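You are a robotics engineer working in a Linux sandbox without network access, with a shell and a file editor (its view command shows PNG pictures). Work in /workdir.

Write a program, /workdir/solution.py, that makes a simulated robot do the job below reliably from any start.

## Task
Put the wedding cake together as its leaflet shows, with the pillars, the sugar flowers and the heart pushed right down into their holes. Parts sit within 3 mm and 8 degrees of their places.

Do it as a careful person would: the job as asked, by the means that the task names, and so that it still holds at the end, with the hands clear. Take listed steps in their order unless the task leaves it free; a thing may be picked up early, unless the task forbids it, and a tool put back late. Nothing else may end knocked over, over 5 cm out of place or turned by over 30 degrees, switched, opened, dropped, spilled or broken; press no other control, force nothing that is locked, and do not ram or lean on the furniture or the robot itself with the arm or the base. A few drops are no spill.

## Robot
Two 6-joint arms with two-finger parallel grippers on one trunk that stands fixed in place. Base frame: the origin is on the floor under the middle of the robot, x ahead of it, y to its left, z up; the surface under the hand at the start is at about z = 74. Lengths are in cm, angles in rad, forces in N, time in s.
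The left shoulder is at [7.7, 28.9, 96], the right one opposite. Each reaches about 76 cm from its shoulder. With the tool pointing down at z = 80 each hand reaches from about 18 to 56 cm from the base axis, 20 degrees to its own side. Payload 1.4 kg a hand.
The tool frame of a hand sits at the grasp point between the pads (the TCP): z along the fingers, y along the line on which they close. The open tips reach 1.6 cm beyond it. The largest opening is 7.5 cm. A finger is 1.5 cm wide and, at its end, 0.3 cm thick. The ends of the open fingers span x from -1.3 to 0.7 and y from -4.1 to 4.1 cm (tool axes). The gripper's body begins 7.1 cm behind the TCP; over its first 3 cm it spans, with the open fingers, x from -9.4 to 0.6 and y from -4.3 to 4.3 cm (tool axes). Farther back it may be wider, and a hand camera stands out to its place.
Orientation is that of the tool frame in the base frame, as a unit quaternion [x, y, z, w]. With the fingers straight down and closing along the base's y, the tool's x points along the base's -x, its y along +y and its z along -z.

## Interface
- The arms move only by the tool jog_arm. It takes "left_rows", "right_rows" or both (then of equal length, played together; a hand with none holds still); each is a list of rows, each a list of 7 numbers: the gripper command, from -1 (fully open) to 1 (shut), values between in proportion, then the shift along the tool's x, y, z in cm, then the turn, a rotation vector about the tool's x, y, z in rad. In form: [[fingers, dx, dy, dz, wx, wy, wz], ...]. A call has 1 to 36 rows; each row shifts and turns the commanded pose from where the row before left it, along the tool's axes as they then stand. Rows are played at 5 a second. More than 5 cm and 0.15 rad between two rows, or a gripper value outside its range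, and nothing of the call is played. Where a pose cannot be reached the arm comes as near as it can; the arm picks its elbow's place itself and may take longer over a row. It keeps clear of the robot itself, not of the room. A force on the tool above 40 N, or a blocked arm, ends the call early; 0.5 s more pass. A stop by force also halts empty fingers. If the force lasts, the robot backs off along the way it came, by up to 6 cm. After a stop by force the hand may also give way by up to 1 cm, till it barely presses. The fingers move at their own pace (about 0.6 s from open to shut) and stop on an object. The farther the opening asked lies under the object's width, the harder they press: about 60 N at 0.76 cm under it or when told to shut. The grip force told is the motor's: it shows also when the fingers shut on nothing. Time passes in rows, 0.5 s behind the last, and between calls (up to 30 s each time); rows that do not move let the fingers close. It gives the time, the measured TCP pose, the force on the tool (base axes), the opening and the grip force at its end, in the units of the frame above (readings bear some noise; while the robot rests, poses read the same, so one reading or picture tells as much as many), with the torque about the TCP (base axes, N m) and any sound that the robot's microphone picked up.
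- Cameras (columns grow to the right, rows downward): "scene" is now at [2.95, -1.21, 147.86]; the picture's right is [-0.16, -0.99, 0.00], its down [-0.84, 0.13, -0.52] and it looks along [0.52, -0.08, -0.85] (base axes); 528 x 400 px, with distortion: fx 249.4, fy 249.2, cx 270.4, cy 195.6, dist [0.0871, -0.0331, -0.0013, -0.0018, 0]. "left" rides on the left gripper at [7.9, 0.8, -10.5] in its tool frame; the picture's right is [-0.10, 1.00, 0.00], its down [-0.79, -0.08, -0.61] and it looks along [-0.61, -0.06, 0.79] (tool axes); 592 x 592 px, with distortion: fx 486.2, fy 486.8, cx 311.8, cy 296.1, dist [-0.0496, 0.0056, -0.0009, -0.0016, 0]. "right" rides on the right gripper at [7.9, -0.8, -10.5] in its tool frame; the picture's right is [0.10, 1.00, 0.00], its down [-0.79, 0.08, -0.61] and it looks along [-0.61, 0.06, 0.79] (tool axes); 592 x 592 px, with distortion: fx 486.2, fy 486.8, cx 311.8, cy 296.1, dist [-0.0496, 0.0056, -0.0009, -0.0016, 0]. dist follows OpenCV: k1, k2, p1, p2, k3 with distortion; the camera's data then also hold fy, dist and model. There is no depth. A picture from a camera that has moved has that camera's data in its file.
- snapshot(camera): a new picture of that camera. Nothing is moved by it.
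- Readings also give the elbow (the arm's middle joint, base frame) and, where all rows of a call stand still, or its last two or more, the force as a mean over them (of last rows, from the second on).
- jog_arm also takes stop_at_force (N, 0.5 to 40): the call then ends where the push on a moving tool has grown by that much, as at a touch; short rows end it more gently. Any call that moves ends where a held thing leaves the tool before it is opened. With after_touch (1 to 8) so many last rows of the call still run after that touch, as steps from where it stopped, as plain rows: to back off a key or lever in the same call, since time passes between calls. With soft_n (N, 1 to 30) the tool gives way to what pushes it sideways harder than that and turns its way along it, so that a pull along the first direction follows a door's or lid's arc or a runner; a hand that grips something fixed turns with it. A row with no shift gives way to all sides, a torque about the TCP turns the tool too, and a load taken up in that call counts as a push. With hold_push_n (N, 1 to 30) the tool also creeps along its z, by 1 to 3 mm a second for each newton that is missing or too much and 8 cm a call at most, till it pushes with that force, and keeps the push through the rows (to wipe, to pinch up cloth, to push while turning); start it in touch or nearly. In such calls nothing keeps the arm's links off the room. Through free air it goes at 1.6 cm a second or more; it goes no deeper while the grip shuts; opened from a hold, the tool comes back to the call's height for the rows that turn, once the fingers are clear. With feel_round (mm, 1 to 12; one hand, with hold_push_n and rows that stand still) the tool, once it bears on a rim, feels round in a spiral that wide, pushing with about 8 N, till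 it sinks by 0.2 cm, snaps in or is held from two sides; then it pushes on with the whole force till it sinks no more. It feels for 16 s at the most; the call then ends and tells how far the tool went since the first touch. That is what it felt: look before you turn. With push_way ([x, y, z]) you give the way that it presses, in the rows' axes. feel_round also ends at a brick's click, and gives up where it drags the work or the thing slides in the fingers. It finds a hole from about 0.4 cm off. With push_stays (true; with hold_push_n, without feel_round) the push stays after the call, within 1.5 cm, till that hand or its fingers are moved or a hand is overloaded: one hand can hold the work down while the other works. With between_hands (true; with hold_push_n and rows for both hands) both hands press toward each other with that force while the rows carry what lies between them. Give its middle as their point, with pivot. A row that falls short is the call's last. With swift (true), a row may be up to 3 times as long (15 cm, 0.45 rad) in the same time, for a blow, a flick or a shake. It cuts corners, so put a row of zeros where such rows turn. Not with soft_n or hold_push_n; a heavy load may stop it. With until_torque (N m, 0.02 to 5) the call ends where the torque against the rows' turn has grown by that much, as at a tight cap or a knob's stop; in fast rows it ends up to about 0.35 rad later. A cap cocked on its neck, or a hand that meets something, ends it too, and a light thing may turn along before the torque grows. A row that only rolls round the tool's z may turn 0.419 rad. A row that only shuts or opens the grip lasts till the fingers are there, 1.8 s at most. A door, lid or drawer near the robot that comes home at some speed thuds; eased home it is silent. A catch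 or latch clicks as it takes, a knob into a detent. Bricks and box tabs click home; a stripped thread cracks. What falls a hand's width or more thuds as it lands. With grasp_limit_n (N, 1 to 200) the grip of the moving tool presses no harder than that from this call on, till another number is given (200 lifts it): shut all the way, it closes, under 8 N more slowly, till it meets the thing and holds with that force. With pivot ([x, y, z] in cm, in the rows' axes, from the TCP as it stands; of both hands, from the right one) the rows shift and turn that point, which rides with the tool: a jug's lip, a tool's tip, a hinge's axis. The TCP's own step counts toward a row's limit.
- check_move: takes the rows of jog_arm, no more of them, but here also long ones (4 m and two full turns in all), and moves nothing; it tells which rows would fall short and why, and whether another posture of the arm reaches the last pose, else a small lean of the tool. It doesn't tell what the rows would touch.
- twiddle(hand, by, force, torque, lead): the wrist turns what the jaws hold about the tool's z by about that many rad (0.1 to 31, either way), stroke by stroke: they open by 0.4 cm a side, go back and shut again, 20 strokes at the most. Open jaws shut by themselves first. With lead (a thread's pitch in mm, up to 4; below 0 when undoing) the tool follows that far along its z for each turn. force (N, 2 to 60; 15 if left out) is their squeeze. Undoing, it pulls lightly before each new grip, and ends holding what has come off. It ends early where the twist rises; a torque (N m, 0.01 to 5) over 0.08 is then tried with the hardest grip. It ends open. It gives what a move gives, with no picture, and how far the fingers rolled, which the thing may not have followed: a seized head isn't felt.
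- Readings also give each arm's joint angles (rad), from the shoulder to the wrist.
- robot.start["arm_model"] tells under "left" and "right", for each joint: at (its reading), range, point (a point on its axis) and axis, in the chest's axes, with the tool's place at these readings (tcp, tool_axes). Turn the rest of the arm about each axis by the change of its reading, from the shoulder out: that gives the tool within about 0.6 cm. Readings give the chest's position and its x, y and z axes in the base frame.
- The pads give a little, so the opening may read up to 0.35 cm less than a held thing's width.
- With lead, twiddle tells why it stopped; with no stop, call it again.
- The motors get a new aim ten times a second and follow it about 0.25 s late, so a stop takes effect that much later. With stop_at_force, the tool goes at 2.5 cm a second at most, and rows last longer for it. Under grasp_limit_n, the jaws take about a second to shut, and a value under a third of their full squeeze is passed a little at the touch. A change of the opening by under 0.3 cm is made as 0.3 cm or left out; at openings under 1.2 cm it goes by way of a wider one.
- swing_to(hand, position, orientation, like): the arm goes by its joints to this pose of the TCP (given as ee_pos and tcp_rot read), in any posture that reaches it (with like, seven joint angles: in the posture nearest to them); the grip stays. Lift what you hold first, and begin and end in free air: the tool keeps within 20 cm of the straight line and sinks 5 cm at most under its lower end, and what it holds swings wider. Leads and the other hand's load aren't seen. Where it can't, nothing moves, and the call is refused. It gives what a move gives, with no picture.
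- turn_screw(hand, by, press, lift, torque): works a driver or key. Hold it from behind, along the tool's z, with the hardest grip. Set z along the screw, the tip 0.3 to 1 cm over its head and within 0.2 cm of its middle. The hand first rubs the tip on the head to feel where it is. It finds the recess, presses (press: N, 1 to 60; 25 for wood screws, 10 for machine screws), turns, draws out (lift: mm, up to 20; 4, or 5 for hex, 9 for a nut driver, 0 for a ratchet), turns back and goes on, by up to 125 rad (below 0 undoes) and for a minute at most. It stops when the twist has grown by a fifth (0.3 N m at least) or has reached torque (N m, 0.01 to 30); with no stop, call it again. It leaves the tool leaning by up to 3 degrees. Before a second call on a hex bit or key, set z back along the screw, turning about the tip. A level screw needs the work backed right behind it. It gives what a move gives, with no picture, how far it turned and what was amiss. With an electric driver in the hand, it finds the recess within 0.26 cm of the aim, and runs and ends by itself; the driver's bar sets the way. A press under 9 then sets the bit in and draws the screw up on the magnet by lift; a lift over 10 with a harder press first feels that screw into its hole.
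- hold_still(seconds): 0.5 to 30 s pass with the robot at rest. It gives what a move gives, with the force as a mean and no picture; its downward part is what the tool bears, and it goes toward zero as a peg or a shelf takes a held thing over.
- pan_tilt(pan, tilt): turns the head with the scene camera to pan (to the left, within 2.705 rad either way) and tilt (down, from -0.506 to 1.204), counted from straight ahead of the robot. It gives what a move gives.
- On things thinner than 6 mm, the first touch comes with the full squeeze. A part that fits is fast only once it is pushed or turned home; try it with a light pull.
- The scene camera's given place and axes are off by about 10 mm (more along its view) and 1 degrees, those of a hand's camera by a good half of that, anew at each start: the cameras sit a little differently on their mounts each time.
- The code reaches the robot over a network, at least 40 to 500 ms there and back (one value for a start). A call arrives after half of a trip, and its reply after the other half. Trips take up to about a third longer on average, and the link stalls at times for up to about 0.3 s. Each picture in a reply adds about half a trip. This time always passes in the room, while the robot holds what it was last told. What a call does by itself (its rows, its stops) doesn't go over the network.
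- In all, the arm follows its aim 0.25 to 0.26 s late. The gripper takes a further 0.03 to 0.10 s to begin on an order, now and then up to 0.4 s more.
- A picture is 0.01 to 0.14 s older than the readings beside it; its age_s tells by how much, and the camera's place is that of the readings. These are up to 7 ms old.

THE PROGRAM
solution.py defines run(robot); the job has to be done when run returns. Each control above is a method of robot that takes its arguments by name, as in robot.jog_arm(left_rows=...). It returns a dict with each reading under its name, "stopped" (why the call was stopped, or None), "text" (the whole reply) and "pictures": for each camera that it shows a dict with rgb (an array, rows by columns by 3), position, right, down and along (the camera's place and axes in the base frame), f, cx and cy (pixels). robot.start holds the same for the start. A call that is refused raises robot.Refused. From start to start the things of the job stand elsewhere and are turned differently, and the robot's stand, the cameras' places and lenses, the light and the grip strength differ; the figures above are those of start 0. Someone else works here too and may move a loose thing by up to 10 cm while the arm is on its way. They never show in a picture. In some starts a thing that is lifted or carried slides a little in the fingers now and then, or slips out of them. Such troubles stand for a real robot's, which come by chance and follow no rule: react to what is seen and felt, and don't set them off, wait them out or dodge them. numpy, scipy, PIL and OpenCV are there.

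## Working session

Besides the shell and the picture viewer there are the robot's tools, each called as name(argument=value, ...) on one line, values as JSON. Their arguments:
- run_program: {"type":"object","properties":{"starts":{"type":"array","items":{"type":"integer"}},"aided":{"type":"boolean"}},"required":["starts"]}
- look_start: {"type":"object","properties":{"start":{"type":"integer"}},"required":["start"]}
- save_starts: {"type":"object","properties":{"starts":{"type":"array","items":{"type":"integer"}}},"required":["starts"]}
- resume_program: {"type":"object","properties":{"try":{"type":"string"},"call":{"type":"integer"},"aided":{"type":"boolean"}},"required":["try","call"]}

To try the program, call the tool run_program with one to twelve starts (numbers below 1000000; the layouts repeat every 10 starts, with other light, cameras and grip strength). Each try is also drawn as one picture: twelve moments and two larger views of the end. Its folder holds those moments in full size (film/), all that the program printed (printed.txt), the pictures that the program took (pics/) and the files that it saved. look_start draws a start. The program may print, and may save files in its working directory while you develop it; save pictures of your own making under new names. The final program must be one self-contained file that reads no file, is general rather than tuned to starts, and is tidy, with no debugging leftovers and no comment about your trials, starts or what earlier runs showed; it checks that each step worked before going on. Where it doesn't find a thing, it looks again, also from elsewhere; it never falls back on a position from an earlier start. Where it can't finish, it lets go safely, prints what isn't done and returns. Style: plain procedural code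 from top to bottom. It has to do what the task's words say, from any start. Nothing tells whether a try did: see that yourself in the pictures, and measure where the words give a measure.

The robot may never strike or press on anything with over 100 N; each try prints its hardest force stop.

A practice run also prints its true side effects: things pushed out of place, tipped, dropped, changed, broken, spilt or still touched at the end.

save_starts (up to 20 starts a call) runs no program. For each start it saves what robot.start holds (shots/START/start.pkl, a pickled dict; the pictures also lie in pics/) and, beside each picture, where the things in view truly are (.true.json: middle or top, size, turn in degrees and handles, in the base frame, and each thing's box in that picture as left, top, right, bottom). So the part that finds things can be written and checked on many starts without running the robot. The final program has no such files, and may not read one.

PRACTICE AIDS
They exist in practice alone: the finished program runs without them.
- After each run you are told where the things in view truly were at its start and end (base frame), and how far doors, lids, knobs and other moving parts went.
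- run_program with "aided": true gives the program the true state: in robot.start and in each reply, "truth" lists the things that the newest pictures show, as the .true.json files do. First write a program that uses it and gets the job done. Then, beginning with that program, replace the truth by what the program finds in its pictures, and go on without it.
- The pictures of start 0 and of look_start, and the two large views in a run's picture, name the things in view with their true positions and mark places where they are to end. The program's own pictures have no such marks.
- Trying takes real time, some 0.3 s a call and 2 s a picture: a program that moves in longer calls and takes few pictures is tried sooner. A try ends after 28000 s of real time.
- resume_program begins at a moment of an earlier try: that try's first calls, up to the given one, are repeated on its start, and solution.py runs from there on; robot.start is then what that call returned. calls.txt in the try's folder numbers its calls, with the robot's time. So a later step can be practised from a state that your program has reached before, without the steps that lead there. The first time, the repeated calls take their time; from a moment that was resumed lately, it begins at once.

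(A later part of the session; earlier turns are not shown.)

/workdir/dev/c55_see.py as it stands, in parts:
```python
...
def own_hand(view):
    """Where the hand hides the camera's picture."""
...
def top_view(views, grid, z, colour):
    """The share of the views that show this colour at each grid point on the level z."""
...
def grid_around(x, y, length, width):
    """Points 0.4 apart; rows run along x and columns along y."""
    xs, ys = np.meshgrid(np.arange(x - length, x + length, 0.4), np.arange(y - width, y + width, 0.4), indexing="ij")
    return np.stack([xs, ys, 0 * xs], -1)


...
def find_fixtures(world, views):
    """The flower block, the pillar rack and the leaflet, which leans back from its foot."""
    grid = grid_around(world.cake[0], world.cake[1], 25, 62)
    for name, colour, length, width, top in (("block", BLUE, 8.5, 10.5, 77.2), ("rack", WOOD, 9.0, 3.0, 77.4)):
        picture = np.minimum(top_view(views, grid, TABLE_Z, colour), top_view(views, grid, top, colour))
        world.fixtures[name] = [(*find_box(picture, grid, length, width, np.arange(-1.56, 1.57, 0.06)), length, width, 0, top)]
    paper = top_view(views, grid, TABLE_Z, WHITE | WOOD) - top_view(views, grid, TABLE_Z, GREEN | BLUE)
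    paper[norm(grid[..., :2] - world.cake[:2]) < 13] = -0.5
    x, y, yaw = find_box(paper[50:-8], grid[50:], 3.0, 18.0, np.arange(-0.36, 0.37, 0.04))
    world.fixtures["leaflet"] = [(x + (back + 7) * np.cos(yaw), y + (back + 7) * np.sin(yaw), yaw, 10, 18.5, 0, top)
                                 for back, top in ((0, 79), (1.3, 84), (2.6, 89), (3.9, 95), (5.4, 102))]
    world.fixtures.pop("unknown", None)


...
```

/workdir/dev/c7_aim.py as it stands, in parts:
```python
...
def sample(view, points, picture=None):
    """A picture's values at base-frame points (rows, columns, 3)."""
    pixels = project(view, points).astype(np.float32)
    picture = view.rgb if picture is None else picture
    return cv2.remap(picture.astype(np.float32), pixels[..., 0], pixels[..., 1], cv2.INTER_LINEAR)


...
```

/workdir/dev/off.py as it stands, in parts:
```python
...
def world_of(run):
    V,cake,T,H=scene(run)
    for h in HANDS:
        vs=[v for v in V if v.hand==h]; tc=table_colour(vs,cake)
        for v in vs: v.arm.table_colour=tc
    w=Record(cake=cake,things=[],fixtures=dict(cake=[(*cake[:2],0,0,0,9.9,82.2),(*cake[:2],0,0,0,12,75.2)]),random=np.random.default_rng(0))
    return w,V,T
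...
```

View /workdir/v/a.png

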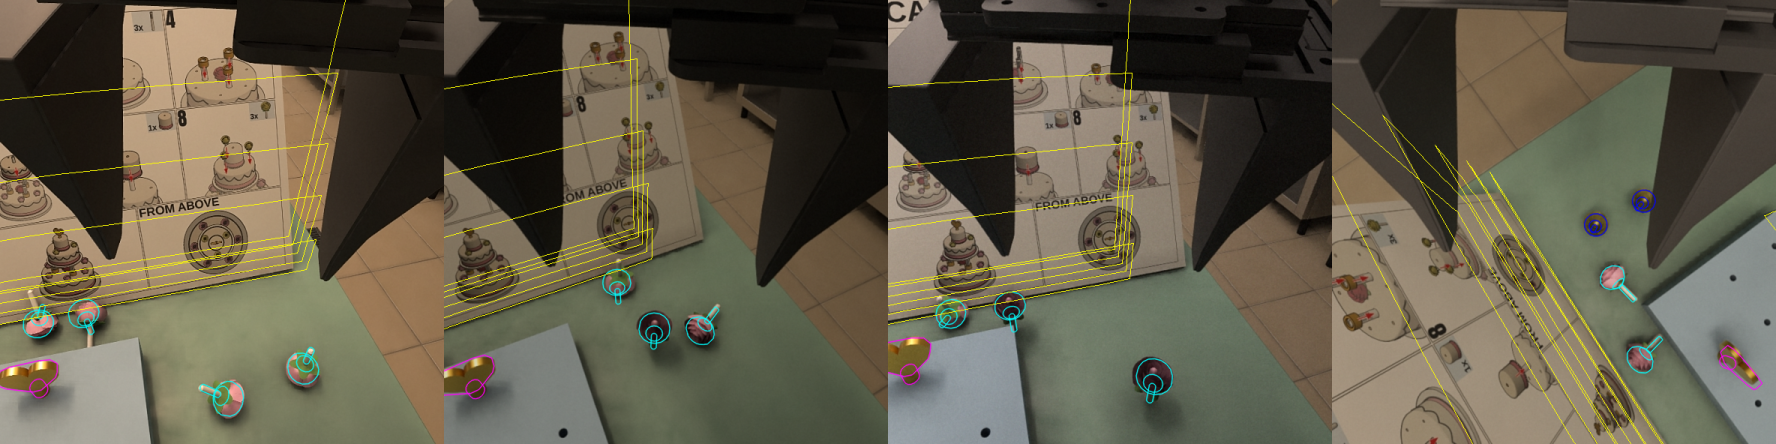

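```bash
cd /workdir; sed -i 's/grid\[50:\], 3.0, 18.0,/grid[50:], 3.0, 21.0,/' dev/c55_see.py; dev/o <<'E'
for run in RUNS:
    w,V,T=world_of(run); find_fixtures(w,V); x,y,yaw=w.fixtures['leaflet'][0][:3]; x-=10; out=[]
    vs=[v for v in V if v.hand=='right']
    if run[-2:] in ('20','22','23','24','27'):
      for lean in np.radians(np.arange(8,36,2)):
        for dx in (-.8,-.4,0,.4,.8,1.2,1.6):
          s,u=np.meshgrid(np.arange(1,20,.15),np.arange(-17,17,.15)); P=np.stack([x+dx+s*np.sin(lean),y+u,74+s*np.cos(lean)],-1); I=[]
          for v in vs:
            g=np.log(v.rgb.mean(2)+5); g[own_hand(v)]=0; im=sample(v,P,g); ok=cv2.erode(np.uint8(im>2),np.ones((15,15))); I.append((cv2.GaussianBlur(im,(0,0),1.5)-cv2.GaussianBlur(im,(0,0),4))*ok)
          I=np.array(I); out.append(((I.sum(0)**2).sum()/(I**2).sum(),np.degrees(lean),dx))
    g=top_view(V,grid_around(x+2,y,.3,30),74,GREEN)[0]; ys=np.arange(-30,30,.4)[:len(g)][(g<.15)]
    print(run[-2:],round(x-w.cake[0],1),round(y-w.cake[1],1),yaw.round(2),np.round(max(out),1) if out else '', ''.join('#' if a<.15 else '.' for a in g[::2]))
E
```

```text
20 5.6 -36.0 -0.0 [ 1.8 32.  -0.8] #####.....######################################################.......####
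21 8.0 -35.2 -0.0  #######....###################..#################################.......###
22 8.4 -34.0 -0.0 [ 1.9 32.   0. ] #####....#######################################################.......####
23 8.4 -35.2 -0.0 [ 1.8 32.  -0.4] ######...#######################################################.........##
24 6.0 -37.2 -0.0 [ 1.9 22.  -0.4] ########..######################################################........###
15 8.0 -35.2 -0.0  #######....#####################################################.........##
26 4.4 -37.1 -0.04  #######...######################################################.......####
27 8.4 -34.4 -0.0 [ 2.  30.  -0.4] #####.....######################################################........###
28 8.4 -34.4 -0.0  #####......#####################################################........###
29 8.0 -34.4 -0.0  #####.....######################################################.......####
```

```bash
cd /workdir; ls dev dev/old runs | head -120; wc -l dev/*.py; cat mk; cat dev/o; nproc; free -g
```

```text
dev:
c15_parts.py
c1_kin.py
c2_move.py
c3_cal.py
c4_plan.py
c55_see.py
c5_grasp.py
c6_start.py
c7_aim.py
e11.py
e12.py
e13.py
e14.py
e15.py
e16.py
e17.py
e18.py
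e19.py
e20.py
e21.py
e22.py
e23.py
o
off.py
old
x_dev.py
z_end.py

dev/old:
c2_old.py
cal1.py
cal2.py
cal3.py
cal4.py
cal5.py
cal6.py
calD.pkl
calV.pkl
e1.py
e10.py
e2.py
e3.py
e4.py
e5.py
e6.py
e7.py
e8.py
e9.py
ev.py
kin.py
t.py
x_dev_old.py

runs:
002_start1
003_start3
004_start3
005_start1
005_start3
005_start6
006_start3
007_start3
008_start3
009_start3
010_start3
011_start3
012_start3
013_start3
014_start3
015_start3
016_start3
017_start3
018_start3
019_start3
020_start3
021_start3
022_start3
023_start3
024_start3
025_start3
026_start3
027_start3
028_start3
029_start3
030_start10
030_start11
030_start12
030_start13
030_start14
030_start15
030_start16
030_start17
030_start18
030_start19
031_start15
032_start20
032_start21
032_start22
032_start23
032_start24
032_start26
032_start27
032_start28
032_start29
   71 dev/c15_parts.py
  157 dev/c1_kin.py
  177 dev/c2_move.py
  121 dev/c3_cal.py
  158 dev/c4_plan.py
  255 dev/c55_see.py
   48 dev/c5_grasp.py
   73 dev/c6_start.py
   74 dev/c7_aim.py
   16 dev/e11.py
   16 dev/e12.py
   16 dev/e13.py
    5 dev/e14.py
   23 dev/e15.py
   30 dev/e16.py
   34 dev/e17.py
   11 dev/e18.py
   29 dev/e19.py
    8 dev/e20.py
   12 dev/e21.py
   12 dev/e22.py
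   19 dev/e23.py
   60 dev/off.py
   93 dev/x_dev.py
    6 dev/z_end.py
 1524 total
#!/bin/bash
cd /workdir; cat dev/c1_kin.py dev/c15_parts.py $(python3 -c "import glob;print(*sorted(glob.glob('dev/c[2-9]*_*.py'),key=lambda f:f.replace('_','!')))") dev/x_dev.py "$@" dev/z_end.py > /workdir/solution.py; python3 -m py_compile solution.py; rm -f v/a.png
#!/bin/bash
cd /workdir; rm -f v/a.png; python3 -c "exec(open('/workdir/dev/off.py').read().replace('os.path.dirname(os.path.abspath(__file__))','\"/workdir/dev\"'));import sys;exec(sys.stdin.read())"
2
               total        used        free      shared  buff/cache   available
Mem:               3           0           3           0           0           3
Swap:              0           0           0
```

```bash
cd /workdir; cat dev/c1_kin.py dev/c15_parts.py dev/c2_move.py
```

```text
from itertools import combinations
from types import SimpleNamespace as Record

import cv2
import numpy as np
from scipy.optimize import least_squares
from scipy.spatial.transform import Rotation

# Lengths are in cm, angles in rad, forces in N.

HANDS = ("left", "right")
UP = np.array([0.0, 0.0, 1.0])
TABLE_Z = 74.0
HEADINGS = np.radians(np.arange(0, 360, 10.0))

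# The arm: shoulder offset, upper arm, forearm, wrist link, and the TCP as seen from the wrist.
SHOULDER, UPPER_ARM, FOREARM, WRIST = 2.0, 26.4, 25.225, 7.4
TOOL = np.array([4.4, 0.0, 16.63])
ELBOW_BEND = 0.2402
JOINT_LOW = np.array([-2.4, -1.535, 0.0, -1.296, -1.536, -2.059])
JOINT_HIGH = np.array([2.4, 2.059, 2.814, 1.776, 1.536, 2.059])
STIFFNESS = np.array([80.0, 80.0, 80.0, 10.0, 10.0, 10.0])
FRICTION = np.array([0.006, 0.017, 0.010, 0.014, 0.014, 0.012])  # how far a joint trails its command
FINGERTIP = np.array([0.48, 3.97, 1.6])

# The errors that calibration finds for each arm: name, count and expected size.
ERRORS = (("cam_shift", [0.7] * 3), ("cam_turn", [0.01] * 3), ("zero", [0.006, 0.008, 0.007, 0.045, 0.03, 0.045]),
          ("sag", [1e-6, 0.003, 0.004, 0.006, 0.006, 1e-6]), ("play", [0.001] * 6),
          ("base_shift", [0.25] * 3), ("base_turn", [0.004] * 2))
ERROR_SIZE = np.concatenate([size for _, size in ERRORS])
USUAL_PLAY = np.array([0.0024, 0.0014, 0.0006, 0.0009, 0.001, 0.002])


def unit(v):
    v = np.asarray(v, float)
    return v / np.maximum(np.linalg.norm(v, axis=-1, keepdims=True), 1e-9)


def norm(v):
    return np.linalg.norm(v, axis=-1)


def turn(axis, angle):
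    """Rotation matrices about the x (0), y (1) or z (2) axis."""
    angle = np.asarray(angle, float)
    i, j = (axis + 1) % 3, (axis + 2) % 3
    m = np.zeros(angle.shape + (3, 3))
    m[..., axis, axis] = 1
    m[..., i, i] = m[..., j, j] = np.cos(angle)
    m[..., j, i] = np.sin(angle)
    m[..., i, j] = -m[..., j, i]
    return m


def rotation(vector):
    return Rotation.from_rotvec(vector).as_matrix()


def rotvec(matrix):
    return Rotation.from_matrix(matrix).as_rotvec()


def apply(matrices, vectors):
    return (matrices @ np.asarray(vectors, float)[..., None])[..., 0]


def leaning(heading, lean, roll=0.0):
    """The tool pointing down, tipped by `lean` toward the compass direction `heading`."""
    return turn(2, heading) @ turn(1, np.pi - np.asarray(lean)) @ turn(2, roll)


def chain(arm, q):
    """Nominal tool pose, joint points and joint axes for joint angles q (..., 6)."""
    r1 = turn(2, q[..., 0])
    r2 = r1 @ turn(1, q[..., 1])
    r3 = r2 @ turn(1, q[..., 2])
    r4 = r3 @ turn(1, q[..., 3])
    rot = r4 @ turn(0, q[..., 4]) @ turn(2, q[..., 5])
    shoulder = arm.base + SHOULDER * r1[..., 0]
    elbow = shoulder + UPPER_ARM * r2[..., 2]
    knuckle = elbow + FOREARM * r3[..., 2]
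    wrist = knuckle + WRIST * r4[..., 2]
    points = np.stack([arm.base + 0 * wrist, shoulder, elbow, knuckle, wrist, wrist], -2)
    axes = np.stack([r1[..., 2], r1[..., 1], r1[..., 1], r1[..., 1], r4[..., 0], rot[..., 2]], -2)
    return wrist + rot @ TOOL, rot, points, axes


def nominal_joints(arm, pos, rot):
    """Joint angles for nominal tool poses; NaN where the arm is too short."""
    w = pos - rot @ TOOL - arm.base
    q0 = np.arctan2(w[..., 1], w[..., 0])
    m = turn(2, -q0) @ rot
    pitch = (np.arctan2(m[..., 0, 2], m[..., 2, 2]) + 1) % (2 * np.pi) - 1
    r = np.hypot(w[..., 0], w[..., 1]) - SHOULDER - WRIST * np.sin(pitch)
    z = w[..., 2] - WRIST * np.cos(pitch)
    c = (r * r + z * z - UPPER_ARM ** 2 - FOREARM ** 2) / (2 * UPPER_ARM * FOREARM)
    q2 = np.where(np.abs(c) <= 1.003, np.arccos(np.clip(c, -1, 1)), np.nan)
    q1 = np.arctan2(r, z) - np.arctan2(FOREARM * np.sin(q2), UPPER_ARM + FOREARM * np.cos(q2))
    return np.stack([q0, q1, q2, pitch - q1 - q2, np.arcsin(np.clip(-m[..., 1, 2], -1, 1)),
                     np.arctan2(m[..., 1, 0], m[..., 1, 1])], -1)


def joint_room(q):
    """How far the nearest joint is from its limit; negative out of reach."""
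    return np.nan_to_num(np.minimum(q - JOINT_LOW, JOINT_HIGH - q).min(-1), nan=-9.0)


def weight_torque(points, axes, middle, weight):
    """The torque (N m) on each joint from a weight that hangs at `middle`."""
    lever = middle[..., None, :] - points
    return 0.01 * weight * (lever[..., 0] * axes[..., 1] - lever[..., 1] * axes[..., 0])


def gravity_torque(arm, q):
    pos, rot, points, axes = chain(arm, q)
    middles = [(points[..., i, :] + points[..., i + 1, :]) / 2 for i in (1, 2, 3)]
    middles += [points[..., 4, :] + reach * rot[..., 2] for reach in (1.0, 6.5)] + [pos]
    return sum((np.arange(6) <= link + 1) * weight_torque(points, axes, middle, weight)
               for link, (weight, middle) in enumerate(zip((12.8, 8.8, 4.4, 3.4, 7.8, arm.weight), middles)))


def set_errors(arm, values):
    arm.errors = values
    parts = np.split(values, np.cumsum([len(size) for _, size in ERRORS])[:-1])
    for (name, _), part in zip(ERRORS, parts):
        setattr(arm, name, part)
    arm.base_rot = rotation([*arm.base_turn, 0])
    arm.cam_pos = arm.mount_pos + arm.cam_shift
    arm.cam_rot = arm.mount_rot @ rotation(arm.cam_turn)


def true_pose(arm, q, heading=0.0, torque=None):
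    """Where the tool really is at motor readings q, after the joints last moved by `heading`."""
    torque = gravity_torque(arm, q) if torque is None else torque
    pos, rot = chain(arm, q + arm.zero + arm.sag * torque - (USUAL_PLAY + arm.play) * heading)[:2]
    return arm.base + arm.base_shift + (pos - arm.base) @ arm.base_rot.T, arm.base_rot @ rot


def joints_for(arm, pos, rot):
    """The motor readings at which the tool really has this pose."""
    pos = arm.base + (pos - arm.base - arm.base_shift) @ arm.base_rot
    q = nominal_joints(arm, pos, arm.base_rot.T @ rot) - arm.zero
    return q - arm.sag * gravity_torque(arm, q)


def make_arm(start, hand):
    side = 1 if hand == "left" else -1
    along = unit([-0.609, -0.0597 * side, 0.791])
    right = unit(np.cross(np.cross(along, [-0.0977 * side, 0.9952, 0]), along))
    first, second = start["arm_model"][hand]["point"][:2]
    arm = Record(name=hand, side=side, base=np.array([*first[:2], second[2]]) + start["chest position"],
                 mount_pos=np.array([7.92, 0.79 * side, -10.47]),
                 mount_rot=np.column_stack([right, np.cross(along, right), along]),
                 q=None, heading=np.zeros(6), grip=-1.0, sights=[], tips=None, load=None, weight=0.0,
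                 stiction=FRICTION.copy())
    set_errors(arm, np.zeros(len(ERROR_SIZE)))
    return arm


# ---------------------------------------------------------------- the parts

GREEN, BLUE, WHITE, WOOD, LEAF, YELLOW, PINK, RED, DARK = 2 ** np.arange(9)
PINCH = np.array([-0.15, 0.0, 1.0])  # the point between the pads at which parts are held


def ring(radius, degrees):
    return radius * np.column_stack([np.cos(np.radians(degrees)), np.sin(np.radians(degrees)), np.zeros(len(degrees))])


def turned(*profile):
    """Points on a body of revolution, from its (height, radius) pairs."""
    return np.vstack([ring(radius, np.arange(0, 360, 22.5)) + height * UP for height, radius in profile])


def flower(name, count, colour, radius, height, grip):
    head = turned(*[(2.3 + (height - 2.3) * h, radius * r) for h, r in
                    ((0, 0.4), (0.18, 0.78), (0.42, 1), (0.68, 0.95), (0.88, 0.68), (1, 0.3))])
    return Record(name=name, count=count, shape=((0, 2.4, 0.25), (2.4, height, radius)), grip=grip, width=2 * radius,
                  depth=2.4, squeeze=40, leans=(0.15, 0.45, 0.8), middle=(2.3 + height) / 2,
                  spot=(colour | LEAF, radius, (75.2, 76.2, 77.4, 78.2)),
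                  looks=((colour, head), (WHITE, turned((0, 0.25), (2.0, 0.25))),
                         (LEAF, turned((2.15, 0.3), (2.45, 0.55 * radius)))))


# shape: cylinders (from, to, radius) above the foot, the last of which is gripped, at height `grip`.
# depth: how far it goes into or over its place. leans: the hand's least, best and greatest lean on it.
# spot: the colour, radius and levels at which its `middle` is searched. looks: convex pieces and their colours.
LARGE_ROSE = flower("large rose", 1, RED, 1.9, 5.3, 3.9)
ROSE = flower("rose", 6, PINK, 1.35, 4.4, 3.55)
BUD = flower("rosebud", 3, YELLOW, 1.15, 4.1, 3.45)
HEART_EDGE = ((0.3, 2.4), (1.75, 3.85), (2.05, 4.55), (1.75, 5.3), (1.0, 5.55))
HEART = Record(name="heart", count=1, shape=((0, 2.6, 0.3), (2.6, 5.6, 2.1)), grip=4.6, width=4.1, depth=1.6,
               squeeze=30, leans=(0.15, 0.55, 0.85), middle=4.2, spot=(YELLOW, 1.2, (74.8, 79.8)),
               looks=((YELLOW, np.array([(x, side * y, z) for y, z in HEART_EDGE for x in (-0.35, 0.35) for side in (-1, 1)])),
                      (YELLOW, turned((1.6, 0.55), (2.5, 0.55)))))
PILLAR = Record(name="pillar", count=3, shape=((0, 12.5, 0.8),), grip=9.0, width=1.6, depth=7.0, squeeze=40,
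                leans=(0.1, 0.3, 0.9), middle=8.0, spot=(WHITE, 0.8, (74.8, 82.5)),
                looks=((WHITE, turned((3.0, 0.8), (12.5, 0.8))),))
COLLAR = Record(name="collar", count=3, shape=((0, 1.6, 1.35),), grip=1.3, width=2.7, depth=3.5, squeeze=25,
                leans=(0.3, 0.5, 0.8), middle=0.8, spot=(YELLOW, 1.45, (75.0,)),
                looks=((YELLOW, turned((0, 1.35), (1.6, 1.35))), (~YELLOW, turned((0.9, 0.55)))))
MIDDLE_TIER = Record(name="middle tier", count=1, shape=((0, 1.0, 5.0), (1.0, 1.4, 6.9), (1.4, 6.7, 6.1), (6.7, 9.5, 0.6)),
                     grip=7.9, width=1.2, depth=1.0, squeeze=11, leans=(0.2, 0.55, 0.9), middle=4.0,
                     spot=(WHITE | PINK, 6.8, (78.0,)),
                     looks=((WHITE | PINK, turned((1.0, 6.9), (1.4, 6.9), (6.3, 6.1), (6.7, 5.7))),))
TOP_TIER = Record(name="top tier", count=1, shape=((0, 5.2, 2.6),), grip=3.9, width=5.0, depth=2.8, squeeze=4,
                  leans=(0.15, 0.5, 0.9), middle=2.6, spot=(WHITE | PINK, 3.0, (76.6,)),
                  looks=((WHITE | PINK, turned((0, 2.75), (4.9, 2.5), (5.2, 2.2))),))
FLOWERS = (LARGE_ROSE, ROSE, BUD)
KINDS = (MIDDLE_TIER, TOP_TIER, PILLAR, HEART, COLLAR, *FLOWERS)


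def make_thing(kind, foot, axis=UP, yaw=0.0):
    return Record(kind=kind, foot=np.array(foot, float), axis=unit(axis), yaw=yaw, seat=None, quality=0.0)


def middle_of(thing):
    return thing.foot + thing.kind.middle * thing.axis


def tipped_to(axis):
    """The least rotation that takes the vertical to this axis."""
    hinge = np.array([-axis[1], axis[0], 0.0])
    return rotation((unit(hinge) if norm(hinge) > 1e-6 else np.array([1.0, 0, 0])) * np.arctan2(norm(hinge), axis[2]))


def frame_of(thing):
    return tipped_to(thing.axis) @ turn(2, thing.yaw)


# ---------------------------------------------------------------- moving and looking

def take_readings(world, reply):
    world.reply = reply
    for arm in world.arms.values():
        q = nominal_joints(arm, np.array(reply[arm.name + "_ee_pos"]),
                           Rotation.from_quat(reply[arm.name + "_tcp_rot"]).as_matrix())
        if arm.q is not None:
            arm.heading = np.where(np.abs(q - arm.q) > 0.004, np.sign(q - arm.q), arm.heading)
        arm.q = q
        arm.pos, arm.rot = true_pose(arm, q, arm.heading)
        arm.gap = reply[arm.name + "_finger_gap"]
        arm.force = np.array(reply[arm.name + "_force"])


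def rows_through(arm, aims, grip):
    """Rows for jog_arm that lead the commanded pose through these joint angles."""
    pos, rot = chain(arm, np.vstack([arm.aim, aims]))[:2]
    back = rot[:-1].transpose(0, 2, 1)
    steps = np.hstack([apply(back, np.diff(pos, axis=0)), rotvec(back @ rot[1:])])
    return [[float(grip), *map(float, step)] for step in steps]


def effort(arm, way):
    """The length of each step of a way through joint angles, in rows at full speed."""
    pos, rot = chain(arm, way)[:2]
    turns = np.arccos(np.clip(((rot[..., :-1, :, :] * rot[..., 1:, :, :]).sum((-1, -2)) - 1) / 2, -1, 1))
    return np.maximum(norm(np.diff(pos, axis=-2)) / 4.8, turns / 0.145)


def spaced(arm, start, aims, longest=1.0):
    """The way from `start` through the joint angles, cut into steps of at most so many rows."""
    out = []
    for aim in aims:
        count = int(8 * effort(arm, np.linspace(start, aim, 9)).max() / longest) + 1
        out.extend(np.linspace(start, aim, count + 1)[1:])
        start = aim
    return np.array(out)


def take_over(world, arm):
    """Make the arm's present pose its commanded one, which is unknown at first and after a stop."""
    arm.aim = arm.q
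    pos, rot = chain(arm, arm.q)[:2]
    try:
        take_readings(world, world.robot.swing_to(hand=arm.name, position=pos.tolist(),
                                                  orientation=Rotation.from_matrix(rot).as_quat().tolist()))
    except world.robot.Refused:
        pass


def play(world, arm, aims, **options):
    """Command the joint angles, one in each row. Tells whether all of them were played."""
    aims = np.clip(aims, JOINT_LOW + 0.005, JOINT_HIGH - 0.005)
    if arm.weight:
        pos, _, points, axes = chain(arm, aims)
        aims = aims - weight_torque(points, axes, pos, arm.weight) / STIFFNESS
    aims = spaced(arm, arm.aim, aims)
    for first in range(0, len(aims), 36):
        part = aims[first:first + 36]
        reply = world.robot.jog_arm(**{arm.name + "_rows": rows_through(arm, part, arm.grip)}, **options)
        arm.aim = part[-1]
        take_readings(world, reply)
        if reply["stopped"] or "out of reach" in reply["text"]:
            take_over(world, arm)
            return False
    return True


def glide(world, arm, aims, speed=0.85):
    """Ease through the joint angles, leading each joint by its friction, and come to rest."""
    way = np.vstack([arm.q, spaced(arm, arm.q, aims, 0.25)])
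    gone = np.concatenate([[0], np.cumsum(effort(arm, way) + 1e-6)])
    count = np.ceil(gone[-1] / speed + 2.2)
    row = np.arange(count)
    pace = np.minimum(1, np.minimum((row + 0.6) / 2.2, (count - row - 0.4) / 3))
    q = np.column_stack([np.interp(np.cumsum(pace) / pace.sum() * gone[-1], gone, joint) for joint in way.T])
    lead = FRICTION * np.clip(np.diff(np.vstack([arm.q, q]), axis=0) / pace[:, None] / 0.003, -1, 1)
    return play(world, arm, np.vstack([q + lead, q[-1] + lead[-1], q[-1]]))


def straight_way(arm, start, goal, count):
    """Joint angles (..., count, 6) on which the tool goes straight from one posture to another."""
    (p, r), (p_goal, r_goal) = chain(arm, start)[:2], chain(arm, goal)[:2]
    share = np.linspace(0, 1, count)[:, None]
    turns = rotvec(np.nan_to_num(np.swapaxes(r, -1, -2) @ r_goal).reshape(-1, 3, 3)).reshape(p.shape)
    steps = rotation((turns[..., None, :] * share).reshape(-1, 3)).reshape(p.shape[:-1] + (count, 3, 3))
    return nominal_joints(arm, p[..., None, :] + (p_goal - p)[..., None, :] * share, r[..., None, :, :] @ steps)


def slide(world, arm, pos, rot, speed=0.5):
    """Go straight to a pose, or as far toward it as the arm reaches."""
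    goal = joints_for(arm, pos, rot)
    if joint_room(goal) < 0:
        share = np.linspace(0, 1, 12)[:, None]
        way = joints_for(arm, arm.pos + share * (pos - arm.pos), rot)
        goal = np.vstack([arm.q, way[joint_room(way) > 0]])[-1]
    way = straight_way(arm, arm.q, goal, 7)[1:]
    return glide(world, arm, np.vstack([way[joint_room(way) > 0], goal]), speed)


def levers(arm, point):
    """How far a point of the tool goes for a turn of each joint, (3, 6)."""
    pos, rot, points, axes = chain(arm, arm.q + arm.zero)
    return np.cross(axes, pos + rot @ point - points).T


def nudge(world, arm, point, target, within=0.06, height_within=0.2, tries=6):
    """Bring a point of the tool right to a target by short pulses that overcome the joints' stiction."""
    for attempt in range(tries + 1):
        miss = target - arm.pos - arm.rot @ point
        if attempt == tries or norm(miss[:2]) < within and abs(miss[2]) < height_within:
            return miss
        lever, start, wanted = levers(arm, point), arm.q, np.zeros(6)
        if abs(miss[2]) > height_within:
            wanted[[1, 3, 4]] = np.linalg.solve(lever[:, [1, 3, 4]], miss)
        else:
            wanted[[3, 4]] = np.linalg.solve(lever[:2, [3, 4]], miss[:2])
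        wanted = np.clip(wanted, -0.06, 0.06) * (np.abs(wanted) * norm(lever.T) > within / 2)
        far, way = np.abs(wanted) > 0.012, np.sign(wanted)
        play(world, arm, [start + way * arm.stiction + wanted * np.where(far, 1.2, 2.2),
                          start + wanted + far * way * arm.stiction * 0.8, start + wanted])
        short = np.clip(way * (wanted - (arm.q - start)), -0.004, 0.004)
        arm.stiction = np.clip(arm.stiction + 0.7 * short, 0.5 * FRICTION, 2.2 * FRICTION)


def set_opening(world, arm, gap, squeeze=None):
    arm.grip = float(np.clip(1 - 2 * gap / 7.5, -1, 1))
    play(world, arm, [arm.q], **({} if squeeze is None else {"grasp_limit_n": squeeze}))


def look(world, arm=None):
    """A new picture from this arm's camera, or from the head's, with the camera's corrected pose."""
    name = arm.name if arm else "scene"
    shot = world.robot.snapshot(camera=name)["pictures"][name]
    view = Record(arm=arm, rgb=np.asarray(shot["rgb"]), colours=None, dist=np.array(shot.get("dist", np.zeros(5)), float),
                  matrix=np.array([[shot["f"], 0, shot["cx"]], [0, shot.get("fy", shot["f"]), shot["cy"]], [0, 0, 1]]),
                  pos=np.array(shot["position"], float), rot=np.column_stack([shot["right"], shot["down"], shot["along"]]))
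    if arm:
        rot = view.rot @ arm.mount_rot.T
        view.q = nominal_joints(arm, view.pos - rot @ arm.mount_pos, rot)
        view.heading, view.gap = arm.heading, arm.gap
        place_view(view)
    return view


def place_view(view):
    view.tool_pos, view.tool_rot = true_pose(view.arm, view.q, view.heading)
    view.pos = view.tool_pos + view.tool_rot @ view.arm.cam_pos
    view.rot = view.tool_rot @ view.arm.cam_rot


def project(view, points):
    """Pixels of base-frame points (..., 3)."""
    local = (np.asarray(points, float) - view.pos) @ view.rot
    depth = np.maximum(local[..., 2], 0.5)
    x, y = np.clip(local[..., 0] / depth, -1.6, 1.6), np.clip(local[..., 1] / depth, -1.6, 1.6)
    k1, k2, p1, p2, k3 = view.dist
    r2 = x * x + y * y
    gain = 1 + r2 * (k1 + r2 * (k2 + r2 * k3))
    u = x * gain + 2 * p1 * x * y + p2 * (r2 + 2 * x * x)
    v = y * gain + p1 * (r2 + 2 * y * y) + 2 * p2 * x * y
    return np.stack([view.matrix[0, 0] * u + view.matrix[0, 2], view.matrix[1, 1] * v + view.matrix[1, 2]], -1)


def straighten(view, pixels):
    """Pixels as points (x, y, 1) in the camera's frame."""
    flat = cv2.undistortPoints(np.asarray(pixels, float).reshape(-1, 1, 2), view.matrix, view.dist)
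    return np.hstack([flat[:, 0], np.ones((len(flat), 1))])


def on_level(view, pixels, z):
    """Where the rays through these pixels meet the level plane at height z."""
    rays = straighten(view, pixels) @ view.rot.T
    return view.pos + rays * (z - view.pos[2]) / np.minimum(rays[:, 2:], -1e-3)
```

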